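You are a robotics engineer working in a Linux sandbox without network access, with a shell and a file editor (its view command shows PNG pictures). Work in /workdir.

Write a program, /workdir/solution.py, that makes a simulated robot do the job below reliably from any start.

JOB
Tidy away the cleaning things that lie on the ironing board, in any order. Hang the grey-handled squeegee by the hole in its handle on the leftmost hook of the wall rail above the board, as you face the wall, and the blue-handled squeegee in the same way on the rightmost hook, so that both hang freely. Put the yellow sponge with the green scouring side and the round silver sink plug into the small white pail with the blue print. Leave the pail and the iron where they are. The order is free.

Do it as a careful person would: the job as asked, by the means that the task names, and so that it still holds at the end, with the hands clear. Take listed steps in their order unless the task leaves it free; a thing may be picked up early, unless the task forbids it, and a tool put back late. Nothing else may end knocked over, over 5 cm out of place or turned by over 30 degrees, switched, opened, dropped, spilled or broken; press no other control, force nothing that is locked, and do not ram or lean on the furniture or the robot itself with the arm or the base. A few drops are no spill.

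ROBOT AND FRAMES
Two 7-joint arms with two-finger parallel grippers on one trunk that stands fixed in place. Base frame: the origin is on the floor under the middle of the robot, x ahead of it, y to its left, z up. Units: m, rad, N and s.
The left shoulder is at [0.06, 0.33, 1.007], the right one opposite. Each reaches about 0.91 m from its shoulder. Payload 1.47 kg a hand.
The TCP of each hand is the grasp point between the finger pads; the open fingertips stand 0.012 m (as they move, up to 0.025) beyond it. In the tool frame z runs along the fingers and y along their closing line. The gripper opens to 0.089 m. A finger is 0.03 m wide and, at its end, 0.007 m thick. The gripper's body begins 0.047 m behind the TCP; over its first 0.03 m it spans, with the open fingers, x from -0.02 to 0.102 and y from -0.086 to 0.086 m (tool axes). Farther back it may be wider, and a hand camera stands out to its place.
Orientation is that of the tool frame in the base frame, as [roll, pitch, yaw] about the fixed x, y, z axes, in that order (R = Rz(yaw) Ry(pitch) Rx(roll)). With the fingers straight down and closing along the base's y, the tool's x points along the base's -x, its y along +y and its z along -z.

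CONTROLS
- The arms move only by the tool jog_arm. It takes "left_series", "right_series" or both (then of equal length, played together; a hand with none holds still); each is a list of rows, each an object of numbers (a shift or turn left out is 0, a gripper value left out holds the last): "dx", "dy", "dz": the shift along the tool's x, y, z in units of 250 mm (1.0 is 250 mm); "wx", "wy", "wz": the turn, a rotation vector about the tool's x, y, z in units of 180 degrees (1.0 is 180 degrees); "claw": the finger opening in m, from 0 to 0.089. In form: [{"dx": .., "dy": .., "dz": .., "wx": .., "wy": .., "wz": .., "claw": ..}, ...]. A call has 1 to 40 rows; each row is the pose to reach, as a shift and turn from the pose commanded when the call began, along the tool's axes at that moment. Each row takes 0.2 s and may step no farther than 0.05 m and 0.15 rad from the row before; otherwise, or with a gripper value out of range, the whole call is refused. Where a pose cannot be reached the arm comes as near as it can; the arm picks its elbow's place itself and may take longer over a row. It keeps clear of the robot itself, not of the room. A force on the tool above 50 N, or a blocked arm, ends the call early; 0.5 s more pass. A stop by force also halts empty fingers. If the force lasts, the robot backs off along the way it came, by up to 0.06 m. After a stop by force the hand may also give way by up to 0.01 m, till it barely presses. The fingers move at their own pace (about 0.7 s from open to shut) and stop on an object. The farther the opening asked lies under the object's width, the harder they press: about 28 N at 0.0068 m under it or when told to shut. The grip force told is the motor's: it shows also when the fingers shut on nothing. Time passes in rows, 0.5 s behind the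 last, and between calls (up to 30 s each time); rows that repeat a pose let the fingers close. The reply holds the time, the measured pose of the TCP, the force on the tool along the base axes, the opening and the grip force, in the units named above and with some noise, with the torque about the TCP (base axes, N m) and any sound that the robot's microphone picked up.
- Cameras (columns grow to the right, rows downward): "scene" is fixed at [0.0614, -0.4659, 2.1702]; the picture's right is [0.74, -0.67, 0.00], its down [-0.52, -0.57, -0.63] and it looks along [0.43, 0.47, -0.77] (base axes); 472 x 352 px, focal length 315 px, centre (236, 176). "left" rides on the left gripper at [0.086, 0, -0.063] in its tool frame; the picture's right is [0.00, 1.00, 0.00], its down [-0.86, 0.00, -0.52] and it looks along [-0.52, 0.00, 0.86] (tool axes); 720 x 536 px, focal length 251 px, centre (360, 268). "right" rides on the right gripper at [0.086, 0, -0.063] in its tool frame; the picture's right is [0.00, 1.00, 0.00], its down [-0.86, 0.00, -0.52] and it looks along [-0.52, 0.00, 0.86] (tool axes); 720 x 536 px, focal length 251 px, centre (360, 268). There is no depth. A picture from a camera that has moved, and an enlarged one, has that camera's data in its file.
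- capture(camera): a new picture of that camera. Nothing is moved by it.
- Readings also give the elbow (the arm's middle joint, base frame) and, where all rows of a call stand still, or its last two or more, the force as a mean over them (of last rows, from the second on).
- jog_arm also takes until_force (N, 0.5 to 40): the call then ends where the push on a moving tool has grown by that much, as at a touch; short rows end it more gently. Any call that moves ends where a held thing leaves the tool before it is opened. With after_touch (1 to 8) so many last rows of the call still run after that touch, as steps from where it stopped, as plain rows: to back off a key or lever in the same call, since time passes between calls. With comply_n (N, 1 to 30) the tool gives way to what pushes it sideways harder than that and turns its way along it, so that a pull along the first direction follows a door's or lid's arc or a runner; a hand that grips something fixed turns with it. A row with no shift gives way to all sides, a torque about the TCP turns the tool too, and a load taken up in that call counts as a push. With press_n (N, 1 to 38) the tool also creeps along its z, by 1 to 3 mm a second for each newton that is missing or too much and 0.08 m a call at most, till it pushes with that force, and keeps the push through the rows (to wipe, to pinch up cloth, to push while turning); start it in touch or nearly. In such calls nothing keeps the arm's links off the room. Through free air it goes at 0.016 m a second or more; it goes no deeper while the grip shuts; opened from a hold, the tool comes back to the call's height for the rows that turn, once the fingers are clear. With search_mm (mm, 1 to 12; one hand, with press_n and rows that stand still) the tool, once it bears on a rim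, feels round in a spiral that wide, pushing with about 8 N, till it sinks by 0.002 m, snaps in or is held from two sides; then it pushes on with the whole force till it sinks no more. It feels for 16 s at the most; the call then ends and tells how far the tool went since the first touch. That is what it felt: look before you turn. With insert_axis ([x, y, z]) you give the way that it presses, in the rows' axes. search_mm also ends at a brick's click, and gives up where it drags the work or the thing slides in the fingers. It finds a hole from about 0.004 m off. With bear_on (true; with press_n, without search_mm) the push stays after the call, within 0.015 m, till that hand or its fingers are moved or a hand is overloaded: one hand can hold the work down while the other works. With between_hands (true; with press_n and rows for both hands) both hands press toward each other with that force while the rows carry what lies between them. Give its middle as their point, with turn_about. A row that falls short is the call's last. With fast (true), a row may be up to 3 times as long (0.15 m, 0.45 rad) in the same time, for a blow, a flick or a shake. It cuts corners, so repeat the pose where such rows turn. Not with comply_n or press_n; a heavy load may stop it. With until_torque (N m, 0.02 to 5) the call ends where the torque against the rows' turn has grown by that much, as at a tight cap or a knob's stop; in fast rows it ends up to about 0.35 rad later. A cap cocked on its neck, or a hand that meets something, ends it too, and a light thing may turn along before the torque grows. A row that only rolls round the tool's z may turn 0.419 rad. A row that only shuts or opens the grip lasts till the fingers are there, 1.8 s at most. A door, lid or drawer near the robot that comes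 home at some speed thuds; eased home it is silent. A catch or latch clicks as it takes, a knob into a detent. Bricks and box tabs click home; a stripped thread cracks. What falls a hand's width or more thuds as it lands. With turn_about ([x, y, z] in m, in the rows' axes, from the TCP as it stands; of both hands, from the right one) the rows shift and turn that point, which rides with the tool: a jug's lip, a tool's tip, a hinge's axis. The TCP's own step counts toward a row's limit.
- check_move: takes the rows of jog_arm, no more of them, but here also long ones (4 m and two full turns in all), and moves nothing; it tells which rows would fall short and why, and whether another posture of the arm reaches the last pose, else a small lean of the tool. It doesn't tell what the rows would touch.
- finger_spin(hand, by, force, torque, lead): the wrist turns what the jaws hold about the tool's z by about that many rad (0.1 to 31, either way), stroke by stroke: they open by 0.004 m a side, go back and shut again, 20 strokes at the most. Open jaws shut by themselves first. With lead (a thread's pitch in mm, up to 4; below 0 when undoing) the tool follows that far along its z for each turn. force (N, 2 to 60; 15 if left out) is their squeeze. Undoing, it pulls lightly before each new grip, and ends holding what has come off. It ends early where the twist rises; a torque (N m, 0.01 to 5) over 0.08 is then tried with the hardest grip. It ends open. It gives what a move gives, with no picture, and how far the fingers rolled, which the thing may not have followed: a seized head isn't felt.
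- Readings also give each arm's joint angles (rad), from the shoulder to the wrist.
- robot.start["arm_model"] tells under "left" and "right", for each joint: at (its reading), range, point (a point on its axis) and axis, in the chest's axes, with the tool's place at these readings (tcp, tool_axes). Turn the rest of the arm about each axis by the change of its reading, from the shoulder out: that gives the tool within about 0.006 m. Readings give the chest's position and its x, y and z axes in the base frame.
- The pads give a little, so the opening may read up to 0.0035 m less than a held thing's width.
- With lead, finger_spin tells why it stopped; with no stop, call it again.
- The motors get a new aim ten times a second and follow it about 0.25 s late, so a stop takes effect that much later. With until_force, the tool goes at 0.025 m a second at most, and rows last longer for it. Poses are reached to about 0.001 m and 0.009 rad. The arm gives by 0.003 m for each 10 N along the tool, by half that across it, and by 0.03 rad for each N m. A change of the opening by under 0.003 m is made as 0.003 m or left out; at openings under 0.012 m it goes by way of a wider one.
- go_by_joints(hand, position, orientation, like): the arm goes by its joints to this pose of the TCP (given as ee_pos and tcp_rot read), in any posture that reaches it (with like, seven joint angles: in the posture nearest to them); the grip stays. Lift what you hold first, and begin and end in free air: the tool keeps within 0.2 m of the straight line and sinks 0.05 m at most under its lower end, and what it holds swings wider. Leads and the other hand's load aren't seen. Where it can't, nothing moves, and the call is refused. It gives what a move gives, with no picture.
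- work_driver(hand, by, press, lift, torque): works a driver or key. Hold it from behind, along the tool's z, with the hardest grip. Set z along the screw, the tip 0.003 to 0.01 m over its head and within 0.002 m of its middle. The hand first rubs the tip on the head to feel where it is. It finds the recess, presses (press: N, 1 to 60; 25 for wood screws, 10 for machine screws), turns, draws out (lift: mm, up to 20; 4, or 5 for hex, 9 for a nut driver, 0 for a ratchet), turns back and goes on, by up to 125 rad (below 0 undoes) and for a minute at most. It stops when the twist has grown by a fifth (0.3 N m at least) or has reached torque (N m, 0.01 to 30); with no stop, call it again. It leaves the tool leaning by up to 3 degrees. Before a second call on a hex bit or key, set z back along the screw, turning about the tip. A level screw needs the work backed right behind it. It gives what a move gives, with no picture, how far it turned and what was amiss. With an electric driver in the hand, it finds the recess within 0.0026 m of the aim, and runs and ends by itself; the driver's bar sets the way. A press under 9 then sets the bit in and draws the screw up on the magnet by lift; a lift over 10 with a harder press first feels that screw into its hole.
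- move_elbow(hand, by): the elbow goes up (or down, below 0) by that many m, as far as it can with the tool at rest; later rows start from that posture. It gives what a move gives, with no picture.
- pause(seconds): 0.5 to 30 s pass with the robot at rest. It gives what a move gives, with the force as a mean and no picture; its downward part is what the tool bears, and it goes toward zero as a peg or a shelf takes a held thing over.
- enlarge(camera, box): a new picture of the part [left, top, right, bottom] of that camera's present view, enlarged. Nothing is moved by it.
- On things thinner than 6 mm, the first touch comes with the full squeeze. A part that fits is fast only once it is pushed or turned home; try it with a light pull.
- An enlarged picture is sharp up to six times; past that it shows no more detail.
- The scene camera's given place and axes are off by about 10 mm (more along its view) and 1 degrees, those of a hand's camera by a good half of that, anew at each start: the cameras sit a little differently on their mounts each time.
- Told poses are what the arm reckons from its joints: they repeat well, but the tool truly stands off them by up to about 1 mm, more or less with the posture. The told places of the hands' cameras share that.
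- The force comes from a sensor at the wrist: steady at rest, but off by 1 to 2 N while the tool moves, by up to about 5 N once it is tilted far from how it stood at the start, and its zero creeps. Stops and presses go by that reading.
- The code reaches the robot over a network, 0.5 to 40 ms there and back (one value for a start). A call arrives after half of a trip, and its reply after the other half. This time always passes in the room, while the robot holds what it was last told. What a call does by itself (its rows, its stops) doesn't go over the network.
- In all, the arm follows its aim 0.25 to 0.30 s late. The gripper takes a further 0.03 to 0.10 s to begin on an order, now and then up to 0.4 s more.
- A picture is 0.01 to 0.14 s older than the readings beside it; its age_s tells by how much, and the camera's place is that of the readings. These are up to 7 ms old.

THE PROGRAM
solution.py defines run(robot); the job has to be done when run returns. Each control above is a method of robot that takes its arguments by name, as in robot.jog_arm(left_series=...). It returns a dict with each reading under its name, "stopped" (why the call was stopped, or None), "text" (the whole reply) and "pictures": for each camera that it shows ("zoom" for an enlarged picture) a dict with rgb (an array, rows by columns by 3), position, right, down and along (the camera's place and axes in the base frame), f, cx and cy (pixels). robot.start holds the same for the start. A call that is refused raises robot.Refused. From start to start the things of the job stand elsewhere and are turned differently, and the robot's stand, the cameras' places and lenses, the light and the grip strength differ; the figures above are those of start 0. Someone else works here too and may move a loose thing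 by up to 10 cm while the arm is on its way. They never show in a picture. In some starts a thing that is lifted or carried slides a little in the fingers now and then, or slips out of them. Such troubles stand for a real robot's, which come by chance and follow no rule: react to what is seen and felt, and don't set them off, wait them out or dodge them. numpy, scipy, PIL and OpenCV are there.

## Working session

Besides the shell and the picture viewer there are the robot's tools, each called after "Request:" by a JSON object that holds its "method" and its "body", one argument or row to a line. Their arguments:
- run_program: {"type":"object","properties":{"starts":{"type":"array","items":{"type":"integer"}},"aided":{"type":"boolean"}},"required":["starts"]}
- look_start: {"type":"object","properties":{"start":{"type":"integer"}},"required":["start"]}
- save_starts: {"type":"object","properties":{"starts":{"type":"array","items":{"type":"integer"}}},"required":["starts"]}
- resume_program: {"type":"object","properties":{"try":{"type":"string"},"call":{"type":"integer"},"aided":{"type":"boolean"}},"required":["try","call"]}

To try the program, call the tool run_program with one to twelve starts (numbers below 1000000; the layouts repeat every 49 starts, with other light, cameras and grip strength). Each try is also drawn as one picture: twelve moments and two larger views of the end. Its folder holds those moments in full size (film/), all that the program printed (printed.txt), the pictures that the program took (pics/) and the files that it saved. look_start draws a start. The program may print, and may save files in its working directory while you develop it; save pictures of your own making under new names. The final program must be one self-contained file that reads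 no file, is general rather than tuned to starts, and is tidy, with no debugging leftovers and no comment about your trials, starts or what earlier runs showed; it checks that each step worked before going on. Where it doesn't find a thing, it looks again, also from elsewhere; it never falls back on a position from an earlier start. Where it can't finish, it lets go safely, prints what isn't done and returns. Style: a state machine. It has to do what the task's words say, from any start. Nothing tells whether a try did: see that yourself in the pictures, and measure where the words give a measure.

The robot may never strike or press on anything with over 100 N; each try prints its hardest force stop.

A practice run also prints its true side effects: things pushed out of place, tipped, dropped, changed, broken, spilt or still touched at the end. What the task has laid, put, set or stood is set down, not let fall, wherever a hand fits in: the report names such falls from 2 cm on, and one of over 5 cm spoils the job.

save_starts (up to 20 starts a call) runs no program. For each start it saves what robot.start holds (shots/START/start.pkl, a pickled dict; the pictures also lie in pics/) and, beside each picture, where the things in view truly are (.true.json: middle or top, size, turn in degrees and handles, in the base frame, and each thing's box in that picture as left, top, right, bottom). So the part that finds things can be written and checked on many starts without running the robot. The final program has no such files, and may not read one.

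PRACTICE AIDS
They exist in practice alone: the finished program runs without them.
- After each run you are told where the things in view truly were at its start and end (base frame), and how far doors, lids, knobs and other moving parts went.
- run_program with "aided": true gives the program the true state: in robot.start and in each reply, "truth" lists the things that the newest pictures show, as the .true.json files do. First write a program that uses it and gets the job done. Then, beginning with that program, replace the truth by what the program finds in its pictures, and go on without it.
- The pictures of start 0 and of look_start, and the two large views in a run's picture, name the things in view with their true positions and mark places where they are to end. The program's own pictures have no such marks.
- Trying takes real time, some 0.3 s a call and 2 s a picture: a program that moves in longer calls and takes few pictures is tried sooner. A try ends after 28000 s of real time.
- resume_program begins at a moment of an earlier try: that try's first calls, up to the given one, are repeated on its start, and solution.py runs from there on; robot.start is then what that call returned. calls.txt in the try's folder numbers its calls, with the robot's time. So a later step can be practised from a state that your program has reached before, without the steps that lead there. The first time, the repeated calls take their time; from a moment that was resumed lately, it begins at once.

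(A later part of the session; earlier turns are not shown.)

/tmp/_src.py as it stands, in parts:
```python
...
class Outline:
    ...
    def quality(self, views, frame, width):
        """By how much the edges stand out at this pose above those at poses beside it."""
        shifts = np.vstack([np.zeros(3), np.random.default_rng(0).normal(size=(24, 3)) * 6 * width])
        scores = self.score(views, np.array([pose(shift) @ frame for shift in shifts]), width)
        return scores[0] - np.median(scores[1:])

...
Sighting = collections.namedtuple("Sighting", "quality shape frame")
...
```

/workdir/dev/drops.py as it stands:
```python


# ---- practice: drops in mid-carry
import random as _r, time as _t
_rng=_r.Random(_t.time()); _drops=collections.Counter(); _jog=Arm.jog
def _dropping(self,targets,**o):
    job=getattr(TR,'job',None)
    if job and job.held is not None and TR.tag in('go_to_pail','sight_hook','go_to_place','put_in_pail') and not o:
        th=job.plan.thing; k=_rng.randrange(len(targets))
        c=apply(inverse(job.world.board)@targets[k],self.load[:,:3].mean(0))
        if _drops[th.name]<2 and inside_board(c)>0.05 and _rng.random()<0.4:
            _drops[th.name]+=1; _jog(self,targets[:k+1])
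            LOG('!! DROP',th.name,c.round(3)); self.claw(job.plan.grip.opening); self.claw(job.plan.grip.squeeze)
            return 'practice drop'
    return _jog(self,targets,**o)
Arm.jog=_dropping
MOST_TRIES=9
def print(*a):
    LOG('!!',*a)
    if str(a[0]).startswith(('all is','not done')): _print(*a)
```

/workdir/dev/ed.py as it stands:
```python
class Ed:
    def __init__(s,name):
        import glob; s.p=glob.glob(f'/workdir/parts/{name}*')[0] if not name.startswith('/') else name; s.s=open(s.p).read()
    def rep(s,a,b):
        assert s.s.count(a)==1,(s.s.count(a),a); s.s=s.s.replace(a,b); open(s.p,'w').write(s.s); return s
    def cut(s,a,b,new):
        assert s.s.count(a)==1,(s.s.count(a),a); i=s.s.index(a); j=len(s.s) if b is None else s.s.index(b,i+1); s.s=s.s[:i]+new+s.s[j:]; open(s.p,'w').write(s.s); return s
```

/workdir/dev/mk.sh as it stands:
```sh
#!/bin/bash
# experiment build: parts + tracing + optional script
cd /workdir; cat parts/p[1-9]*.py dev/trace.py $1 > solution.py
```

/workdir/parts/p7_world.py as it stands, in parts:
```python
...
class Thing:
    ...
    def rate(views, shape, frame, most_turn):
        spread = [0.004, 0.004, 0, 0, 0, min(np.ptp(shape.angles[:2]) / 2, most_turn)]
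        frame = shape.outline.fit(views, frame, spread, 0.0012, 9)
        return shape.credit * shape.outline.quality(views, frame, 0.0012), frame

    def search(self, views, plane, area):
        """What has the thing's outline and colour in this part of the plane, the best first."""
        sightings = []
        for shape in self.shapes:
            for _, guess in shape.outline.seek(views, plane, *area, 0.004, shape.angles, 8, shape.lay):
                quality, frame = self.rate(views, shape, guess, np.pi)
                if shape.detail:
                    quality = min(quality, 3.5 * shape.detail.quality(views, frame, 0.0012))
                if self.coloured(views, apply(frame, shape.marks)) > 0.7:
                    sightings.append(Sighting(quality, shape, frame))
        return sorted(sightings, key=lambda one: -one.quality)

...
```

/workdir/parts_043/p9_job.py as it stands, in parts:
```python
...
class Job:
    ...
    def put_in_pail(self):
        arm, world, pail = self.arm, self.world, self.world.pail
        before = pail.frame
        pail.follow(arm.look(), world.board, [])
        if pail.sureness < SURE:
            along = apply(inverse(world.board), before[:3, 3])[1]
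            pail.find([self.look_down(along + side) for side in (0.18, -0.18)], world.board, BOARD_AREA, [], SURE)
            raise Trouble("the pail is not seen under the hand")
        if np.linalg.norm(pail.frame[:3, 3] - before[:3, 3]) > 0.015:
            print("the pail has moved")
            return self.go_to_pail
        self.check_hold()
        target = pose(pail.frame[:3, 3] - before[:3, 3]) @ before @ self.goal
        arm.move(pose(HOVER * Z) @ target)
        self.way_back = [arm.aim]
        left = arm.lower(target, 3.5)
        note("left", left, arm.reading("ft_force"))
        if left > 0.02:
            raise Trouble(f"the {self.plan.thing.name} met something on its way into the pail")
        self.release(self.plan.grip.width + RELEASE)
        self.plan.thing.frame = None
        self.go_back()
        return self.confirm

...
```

View /workdir/view/a.png

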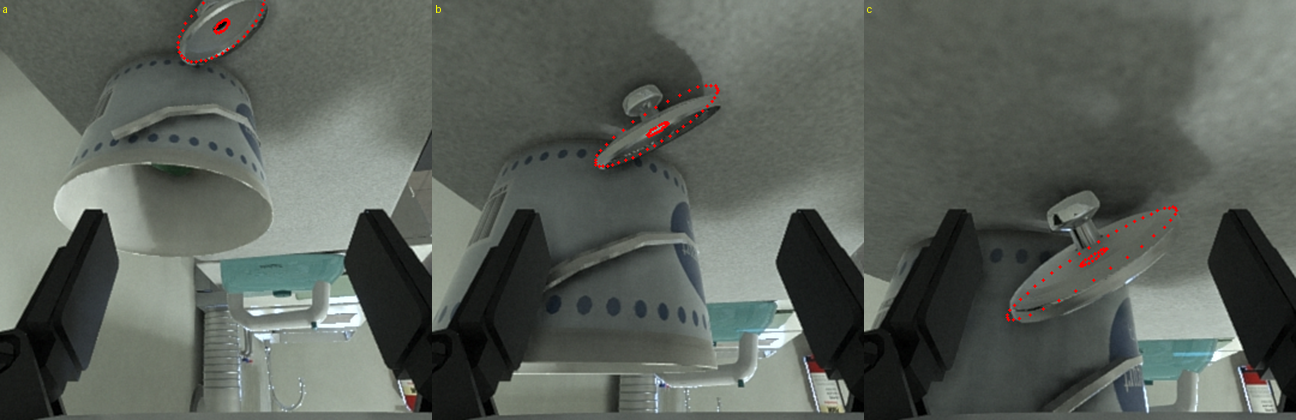

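```bash
cd /workdir && python - <<'EOF'
import sys; sys.path.insert(0,'dev')
from ed import Ed
e=Ed('p7')
e.rep('return shape.credit * shape.outline.quality(','return shape.outline.quality(').rep('Sighting(quality, shape, frame))','Sighting(shape.credit * quality, shape, frame))')
Ed('p9').rep('if left > 0.02:','if left > 0.02 + 0.005 * self.retries:')
Ed('/workdir/dev/drops.py').rep('and _rng.random()<0.4','and c[2]<0.33 and _rng.random()<0.5').rep('_drops[th.name]<2','_drops[th.name]<1')
EOF
bash dev/final.sh; OMP_NUM_THREADS=1 python dev/fakejob.py "[19,41,26]" & OMP_NUM_THREADS=1 python dev/fakejob.py "[33,18,9]"; wait; bash dev/mk.sh dev/drops.py
```

```text
UNDEFINED top self
unused local seek {'total'}
write-only attrs set()
1922 lines ok
all is tidied away
19 sink r 18 c0.5 | spon r -12 c1.5 | SHIFT grey l 0 c8.1 | grey l 66 c3.9 | SHIFT blue r 0 c7.8 | blue r 66 c3.4 calls 374 28s
all is tidied away
33 sink r 18 c0.4 | spon r -12 c1.1 | SHIFT grey l -18 c7.3 | grey r 66 c3.4 | SHIFT blue r 0 c4.0 | blue r 66 c1.5 calls 396 31s
all is tidied away
41 sink r 18 c0.5 | spon r 40 c1.9 | blue r 54 c1.2 | SHIFT grey l 35 c8.2 | grey r 66 c3.4 calls 399 21s
all is tidied away
18 sink r 18 c0.8 | spon r 12 c1.2 | SHIFT grey r -35 c8.9 | grey r 66 c3.3 | SHIFT blue r 0 c2.5 | blue r 54 c1.0 calls 388 26s
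all is tidied away
26 sink r 18 c0.6 | spon r 40 c1.9 | blue r 66 c4.3 | grey l 66 c3.6 calls 326 14s
all is tidied away
9 sink r 18 c0.6 | spon r -12 c1.2 | blue r 66 c2.3 | SHIFT grey l 18 c7.9 | grey l 66 c2.9 calls 370 21s
```

Request:
{"method": "run_program", "body": {
  "starts": [362,369,361,384,352,349,356,345]
}}

```text
start 362: the program ran to its end; ended at 912 s after 634 calls; force stops 0; side effects: squeegee was dropped, not set down; squeegee was dropped, not set down; tub drain plug was dropped, not set down; plug was let fall 14 cm into its place; picture: runs/045_start362/film.png
truly, at the start (base frame, m): plug middle [0.457, -0.076, 0.893], turned 168.0 degrees; yogurt pail middle [0.68, -0.03, 0.937], turned -90.0 degrees; squeegee middle [0.546, 0.261, 0.892], turned -154.0 degrees; left laundry hook rail hook top [0.84, 0.25, 1.555], turned -90.0 degrees; squeegee middle [0.581, -0.262, 0.892], turned 6.0 degrees; right laundry hook rail hook top [0.84, -0.25, 1.555], turned -90.0 degrees; sponge middle [0.49, 0.05, 0.895], turned 0.0 degrees; iron heat dial middle [0.625, 0.499, 0.939], turned to 0.0 degrees (shut 0.0, open 270.0)
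truly, at the end (base frame, m): plug middle [0.694, -0.009, 0.897], turned -151.0 degrees; yogurt pail middle [0.682, -0.027, 0.937], turned -89.0 degrees; squeegee middle [0.835, 0.25, 1.472], turned 89.0 degrees; left laundry hook rail hook top [0.84, 0.25, 1.555], turned -90.0 degrees; squeegee middle [0.835, -0.25, 1.472], turned 89.0 degrees; right laundry hook rail hook top [0.84, -0.25, 1.555], turned -90.0 degrees; sponge middle [0.696, -0.037, 0.92], turned -136.0 degrees
truly, parts that move: iron heat dial turns from 0 (shut) to 270 (open) degrees: 0 at the start, 0 to 0 on the way, 0 at the end; pail handle turns from 0 (shut) to 200 (open) degrees: -0 at the start, -0 to -0 on the way, -0 at the end
all is tidied away

start 369: the program ran to its end; ended at 763 s after 558 calls; force stops 0; side effects: tub drain plug was dropped, not set down; sponge was dropped, not set down; plug was let fall 15 cm into its place; sponge was let fall 16 cm into its place; picture: runs/045_start369/film.png
truly, at the start (base frame, m): plug middle [0.293, -0.001, 0.893], turned -78.0 degrees; yogurt pail middle [0.465, 0.086, 0.937], turned 175.0 degrees; squeegee middle [0.288, 0.321, 0.892], turned -83.0 degrees; left laundry hook rail hook top [0.79, 0.2, 1.555], turned -90.0 degrees; squeegee middle [0.393, -0.221, 0.892], turned 19.0 degrees; right laundry hook rail hook top [0.79, -0.3, 1.555], turned -90.0 degrees; sponge middle [0.303, 0.118, 0.895], turned -106.0 degrees; pail handle middle [0.469, 0.133, 0.949], turned to -0.0 degrees (shut 0.0, open 200.0); iron heat dial middle [0.376, 0.579, 0.939], turned to 0.0 degrees (shut 0.0, open 270.0); iron middle [0.361, 0.579, 0.936], turned 0.0 degrees
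truly, at the end (base frame, m): yogurt pail middle [0.465, 0.086, 0.937], turned 175.0 degrees; squeegee middle [0.785, 0.2, 1.472], turned 89.0 degrees; left laundry hook rail hook top [0.79, 0.2, 1.555], turned -90.0 degrees; squeegee middle [0.785, -0.3, 1.472], turned 90.0 degrees; right laundry hook rail hook top [0.79, -0.3, 1.555], turned -90.0 degrees; sponge middle [0.457, 0.077, 0.915], turned -141.0 degrees; iron heat dial middle [0.376, 0.579, 0.939], turned to 0.0 degrees (shut 0.0, open 270.0)
truly, parts that move: pail handle turns from 0 (shut) to 200 (open) degrees: -0 at the start, -0 to -0 on the way, -0 at the end; iron heat dial turns from 0 (shut) to 270 (open) degrees: 0 at the start, 0 to 0 on the way, 0 at the end
all is tidied away

start 361: the program ran to its end; ended at 810 s after 536 calls; force stops 0; side effects: sponge was dropped, not set down; sponge was let fall 16 cm into its place; picture: runs/045_start361/film.png
truly, at the start (base frame, m): plug middle [0.245, -0.324, 0.893], turned -139.0 degrees; yogurt pail middle [0.592, -0.284, 0.937], turned -134.0 degrees; squeegee middle [0.747, -0.103, 0.892], turned -21.0 degrees; left laundry hook rail hook top [0.7, -0.276, 1.555], turned -135.0 degrees; squeegee middle [0.329, -0.442, 0.892], turned -135.0 degrees; right laundry hook rail hook top [0.346, -0.629, 1.555], turned -135.0 degrees; sponge middle [0.469, -0.094, 0.895], turned 49.0 degrees; pail handle middle [0.558, -0.25, 0.949], turned to -0.0 degrees (shut 0.0, open 200.0); ironing board middle [0.471, -0.3, 0.439], turned -135.0 degrees
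truly, at the end (base frame, m): plug middle [0.619, -0.277, 0.897], turned 69.0 degrees; yogurt pail middle [0.591, -0.283, 0.937], turned -135.0 degrees; squeegee middle [0.697, -0.272, 1.472], turned 43.0 degrees; left laundry hook rail hook top [0.7, -0.276, 1.555], turned -135.0 degrees; squeegee middle [0.549, -0.239, 1.007], turned 111.0 degrees; right laundry hook rail hook top [0.346, -0.629, 1.555], turned -135.0 degrees; sponge middle [0.579, -0.289, 0.915], turned 22.0 degrees
truly, parts that move: pail handle turns from 0 (shut) to 200 (open) degrees: -0 at the start, -0 to -0 on the way, -0 at the end; iron heat dial turns from 0 (shut) to 270 (open) degrees: 0 at the start, 0 to 0 on the way, 0 at the end
not done: blue squeegee

start 384: the program ran to its end; ended at 939 s after 599 calls; force stops 0; side effects: squeegee was dropped, not set down; squeegee was dropped, not set down; tub drain plug was dropped, not set down; plug was let fall 15 cm into its place; picture: runs/045_start384/film.png
truly, at the start (base frame, m): plug middle [0.317, -0.12, 0.893], turned -12.0 degrees; yogurt pail middle [0.612, -0.138, 0.937], turned -135.0 degrees; squeegee middle [0.779, 0.042, 0.892], turned 94.0 degrees; left laundry hook rail hook top [0.7, -0.276, 1.555], turned -135.0 degrees; squeegee middle [0.421, -0.295, 0.892], turned 31.0 degrees; right laundry hook rail hook top [0.346, -0.629, 1.555], turned -135.0 degrees; sponge middle [0.672, 0.236, 0.895], turned -148.0 degrees; pail handle middle [0.578, -0.105, 0.949], turned to -0.0 degrees (shut 0.0, open 200.0)
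truly, at the end (base frame, m): plug middle [0.635, -0.116, 0.897], turned -142.0 degrees; yogurt pail middle [0.612, -0.138, 0.937], turned -135.0 degrees; squeegee middle [0.688, -0.011, 0.93], turned 77.0 degrees; left laundry hook rail hook top [0.7, -0.276, 1.555], turned -135.0 degrees; squeegee middle [0.343, -0.626, 1.472], turned 44.0 degrees; right laundry hook rail hook top [0.346, -0.629, 1.555], turned -135.0 degrees; sponge middle [0.619, -0.148, 0.914], turned 160.0 degrees
truly, parts that move: pail handle turns from 0 (shut) to 200 (open) degrees: -0 at the start, -0 to -0 on the way, -0 at the end; iron heat dial turns from 0 (shut) to 270 (open) degrees: 0 at the start, 0 to 0 on the way, 0 at the end
not done: grey squeegee

start 352: the program ran to its end; ended at 940 s after 603 calls; force stops 0; side effects: sponge was dropped, not set down; sponge was let fall 16 cm into its place; picture: runs/045_start352/film.png
truly, at the start (base frame, m): plug middle [0.334, -0.018, 0.893], turned -105.0 degrees; yogurt pail middle [0.562, 0.045, 0.937], turned 116.0 degrees; squeegee middle [0.393, 0.313, 0.892], turned 30.0 degrees; left laundry hook rail hook top [0.69, 0.0, 1.555], turned -90.0 degrees; squeegee middle [0.367, -0.213, 0.892], turned -4.0 degrees; right laundry hook rail hook top [0.69, -0.5, 1.555], turned -90.0 degrees; sponge middle [0.315, 0.097, 0.895], turned -71.0 degrees; wool wash bottle middle [0.506, 0.457, 1.465], turned -117.0 degrees; cedar balls box middle [0.497, 0.568, 1.43], turned -93.0 degrees; wool wash bottle middle [0.602, 0.456, 1.465], turned -98.0 degrees; iron heat dial middle [0.475, 0.541, 0.939], turned to 0.0 degrees (shut 0.0, open 270.0); cedar balls box middle [0.577, 0.569, 1.43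], turned -89.0 degrees; iron middle [0.46, 0.541, 0.936], turned 0.0 degrees; ironing starch bottle middle [0.505, 0.675, 1.47], turned -75.0 degrees
truly, at the end (base frame, m): yogurt pail middle [0.562, 0.045, 0.937], turned 115.0 degrees; squeegee middle [0.464, -0.105, 0.927], turned -97.0 degrees; left laundry hook rail hook top [0.69, 0.0, 1.555], turned -90.0 degrees; squeegee middle [0.685, -0.5, 1.472], turned 89.0 degrees; right laundry hook rail hook top [0.69, -0.5, 1.555], turned -90.0 degrees; sponge middle [0.563, 0.056, 0.914], turned -13.0 degrees; cedar balls box middle [0.497, 0.568, 1.43], turned -93.0 degrees; wool wash bottle middle [0.506, 0.457, 1.465], turned -117.0 degrees; ironing starch bottle middle [0.505, 0.675, 1.47], turned -75.0 degrees; stain bars box middle [0.49, 0.78, 1.397], turned -90.0 degrees
truly, parts that move: iron heat dial turns from 0 (shut) to 270 (open) degrees: 0 at the start, 0 to 0 on the way, 0 at the end; pail handle turns from 0 (shut) to 200 (open) degrees: -0 at the start, -0 to -0 on the way, -0 at the end
not done: grey squeegee

start 349: the program ran to its end; ended at 892 s after 589 calls; force stops 0; side effects: squeegee on the floor; tub drain plug was dropped, not set down; sponge was dropped, not set down; plug was let fall 15 cm into its place; sponge was let fall 16 cm into its place; picture: runs/045_start349/film.png
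truly, at the start (base frame, m): plug middle [0.24, 0.034, 0.893], turned -90.0 degrees; yogurt pail middle [0.442, 0.163, 0.937], turned 6.0 degrees; squeegee middle [0.351, 0.415, 0.892], turned 179.0 degrees; left laundry hook rail hook top [0.59, 0.2, 1.555], turned -90.0 degrees; squeegee middle [0.348, -0.128, 0.892], turned 174.0 degrees; right laundry hook rail hook top [0.59, -0.3, 1.555], turned -90.0 degrees; sponge middle [0.22, 0.148, 0.895], turned 35.0 degrees; pail handle middle [0.447, 0.116, 0.949], turned to -0.0 degrees (shut 0.0, open 200.0); wool wash bottle middle [0.406, 0.657, 1.465], turned -117.0 degrees; wool wash bottle middle [0.502, 0.656, 1.465], turned -98.0 degrees; iron heat dial middle [0.375, 0.643, 0.939], turned to 0.0 degrees (shut 0.0, open 270.0)
truly, at the end (base frame, m): plug middle [0.436, 0.163, 0.9], turned -44.0 degrees; yogurt pail middle [0.447, 0.164, 0.937], turned 5.0 degrees; squeegee middle [0.478, 0.294, 0.02], turned 13.0 degrees; left laundry hook rail hook top [0.59, 0.2, 1.555], turned -90.0 degrees; squeegee middle [0.585, -0.3, 1.472], turned 89.0 degrees; right laundry hook rail hook top [0.59, -0.3, 1.555], turned -90.0 degrees; sponge middle [0.465, 0.159, 0.917], turned 74.0 degrees; wool wash bottle middle [0.406, 0.657, 1.465], turned -117.0 degrees; cedar balls box middle [0.397, 0.768, 1.43], turned -93.0 degrees; wool wash bottle middle [0.502, 0.656, 1.465], turned -98.0 degrees; cedar balls box middle [0.477, 0.769, 1.43], turned -89.0 degrees; iron middle [0.36, 0.643, 0.936], turned 0.0 degrees
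truly, parts that move: pail handle turns from 0 (shut) to 200 (open) degrees: -0 at the start, -0 to -0 on the way, -0 at the end; iron heat dial turns from 0 (shut) to 270 (open) degrees: 0 at the start, 0 to 0 on the way, 0 at the end
not done: grey squeegee

start 356: the program ran to its end; ended at 879 s after 553 calls; force stops 0; side effects: squeegee was dropped, not set down; squeegee was dropped, not set down; picture: runs/045_start356/film.png
truly, at the start (base frame, m): plug middle [0.384, 0.214, 0.893], turned 75.0 degrees; yogurt pail middle [0.553, 0.16, 0.937], turned -107.0 degrees; squeegee middle [0.563, 0.392, 0.892], turned 174.0 degrees; left laundry hook rail hook top [0.74, 0.15, 1.555], turned -90.0 degrees; squeegee middle [0.542, -0.107, 0.892], turned -73.0 degrees; right laundry hook rail hook top [0.74, -0.35, 1.555], turned -90.0 degrees; sponge middle [0.351, 0.363, 0.895], turned -97.0 degrees; pail handle middle [0.508, 0.174, 0.949], turned to -0.0 degrees (shut 0.0, open 200.0); wool wash bottle middle [0.556, 0.607, 1.465], turned -117.0 degrees
truly, at the end (base frame, m): yogurt pail middle [0.553, 0.16, 0.937], turned -107.0 degrees; squeegee middle [0.565, 0.33, 0.926], turned 168.0 degrees; left laundry hook rail hook top [0.74, 0.15, 1.555], turned -90.0 degrees; squeegee middle [0.735, -0.35, 1.472], turned 89.0 degrees; right laundry hook rail hook top [0.74, -0.35, 1.555], turned -90.0 degrees; sponge middle [0.555, 0.17, 0.917], turned -90.0 degrees
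truly, parts that move: pail handle turns from 0 (shut) to 200 (open) degrees: -0 at the start, -0 to -0 on the way, -0 at the end; iron heat dial turns from 0 (shut) to 270 (open) degrees: 0 at the start, 0 to 0 on the way, 0 at the end
not done: grey squeegee

start 345: the program ran to its end; ended at 1020 s after 690 calls; force stops 0; side effects: squeegee was dropped, not set down; squeegee was dropped, not set down; sponge was dropped, not set down; sponge was let fall 16 cm into its place; picture: runs/045_start345/film.png
truly, at the start (base frame, m): plug middle [0.352, -0.142, 0.893], turned 178.0 degrees; yogurt pail middle [0.551, 0.0, 0.937], turned -90.0 degrees; squeegee middle [0.536, 0.283, 0.892], turned -167.0 degrees; left laundry hook rail hook top [0.64, 0.15, 1.555], turned -90.0 degrees; squeegee middle [0.56, -0.235, 0.892], turned 173.0 degrees; right laundry hook rail hook top [0.64, -0.35, 1.555], turned -90.0 degrees; sponge middle [0.392, 0.032, 0.895], turned 111.0 degrees; wool wash bottle middle [0.456, 0.607, 1.465], turned -117.0 degrees; iron heat dial middle [0.496, 0.529, 0.939], turned to 0.0 degrees (shut 0.0, open 270.0); wool wash bottle middle [0.552, 0.606, 1.465], turned -98.0 degrees; iron middle [0.481, 0.529, 0.936], turned 0.0 degrees
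truly, at the end (base frame, m): yogurt pail middle [0.551, 0.0, 0.937], turned -90.0 degrees; squeegee middle [0.635, 0.15, 1.472], turned 89.0 degrees; left laundry hook rail hook top [0.64, 0.15, 1.555], turned -90.0 degrees; squeegee middle [0.635, -0.35, 1.472], turned 89.0 degrees; right laundry hook rail hook top [0.64, -0.35, 1.555], turned -90.0 degrees; sponge middle [0.541, -0.007, 0.914], turned 100.0 degrees; wool wash bottle middle [0.456, 0.607, 1.465], turned -117.0 degrees; cedar balls box middle [0.447, 0.718, 1.43], turned -93.0 degrees; cedar balls box middle [0.527, 0.719, 1.43], turned -89.0 degrees
truly, parts that move: iron heat dial turns from 0 (shut) to 270 (open) degrees: 0 at the start, 0 to 0 on the way, 0 at the end; pail handle turns from 0 (shut) to 200 (open) degrees: -0 at the start, -0 to -0 on the way, -0 at the end
all is tidied away
```

```bash
cd /workdir && bash dev/final.sh >/dev/null; cat > dev/ev.sh <<'EOF'
for d in runs/$1_*; do echo -n "== ${d#runs/} "; awk '/^    view/{v=$2} /^!!/{print "v" v, substr($0,1,130)}' $d/log.txt | grep -v "practice drop\|has slipped" | sed 's/!! //; s/squeegee/sq/; s/not seen or out of reach/NS/; s/hand did not get there//; s/stopped in row.*left the tool.*/LEFT/; s/\[.*\]//' | tr '\n' '|'; echo; done
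EOF
bash dev/ev.sh 045
```

```text
== 045_start345 v19 DROP sink plug |v32 DROP sponge |v42 DROP blue sq |v75 DROP grey sq |v87 grasp: the left : LEFT|v94 grasp: the left : LEFT|v124 all is tidied away|
== 045_start349 v19 DROP sink plug |v27 DROP sponge |v68 DROP grey sq |v74 choose: NS: grey sq|v80 choose: NS: grey sq|v86 choose: NS: grey sq|v92 not done: grey sq|
== 045_start352 v19 grasp: the fingers did not close on the sink plug|v31 DROP sponge |v66 DROP grey sq |v72 choose: NS: grey sq|v78 choose: NS: grey sq|v84 align: the hand met something over the grey sq|v90 choose: NS: grey sq|v96 not done: grey sq|
== 045_start356 v23 the way to the sponge is planned anew|v31 DROP grey sq |v46 DROP blue sq |v76 choose: NS: grey sq|v82 choose: NS: grey sq|v88 choose: NS: grey sq|v94 not done: grey sq|
== 045_start361 v19 the way to the sink plug is planned anew|v28 DROP sponge |v68 DROP blue sq |v74 choose: NS: blue sq|v80 choose: NS: blue sq|v86 choose: NS: blue sq|v92 not done: blue sq|
== 045_start362 v19 the way to the sink plug is planned anew|v22 DROP sink plug |v35 DROP grey sq |v77 DROP blue sq |v105 all is tidied away|
== 045_start369 v20 DROP sink plug |v29 DROP sponge |v38 grasp: the left : LEFT|v46 DROP grey sq |v98 all is tidied away|
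== 045_start384 v20 DROP sink plug |v28 DROP sponge |v31 put_in_pail: the sponge is not in the hand|v45 DROP blue sq |v76 DROP grey sq |v82 choose: NS: grey sq|v88 choose: NS: grey sq|v92 a move of the right arm was refused: it found no way there; nothing moved|v94 choose: NS: grey sq|v100 not done: grey sq|
```

```bash
cd /workdir && bash dev/final.sh; wc -l solution.py; ls; ls runs 2>/dev/null | tail -5
```

```text
UNDEFINED top self
unused local seek {'total'}
write-only attrs set()
1922 lines ok
1921 solution.py
dev
final_038.py
final_041.py
parts
parts_037
parts_043
pics
runs
shots
solution.py
start0
view
045_start356
045_start361
045_start362
045_start369
045_start384
```

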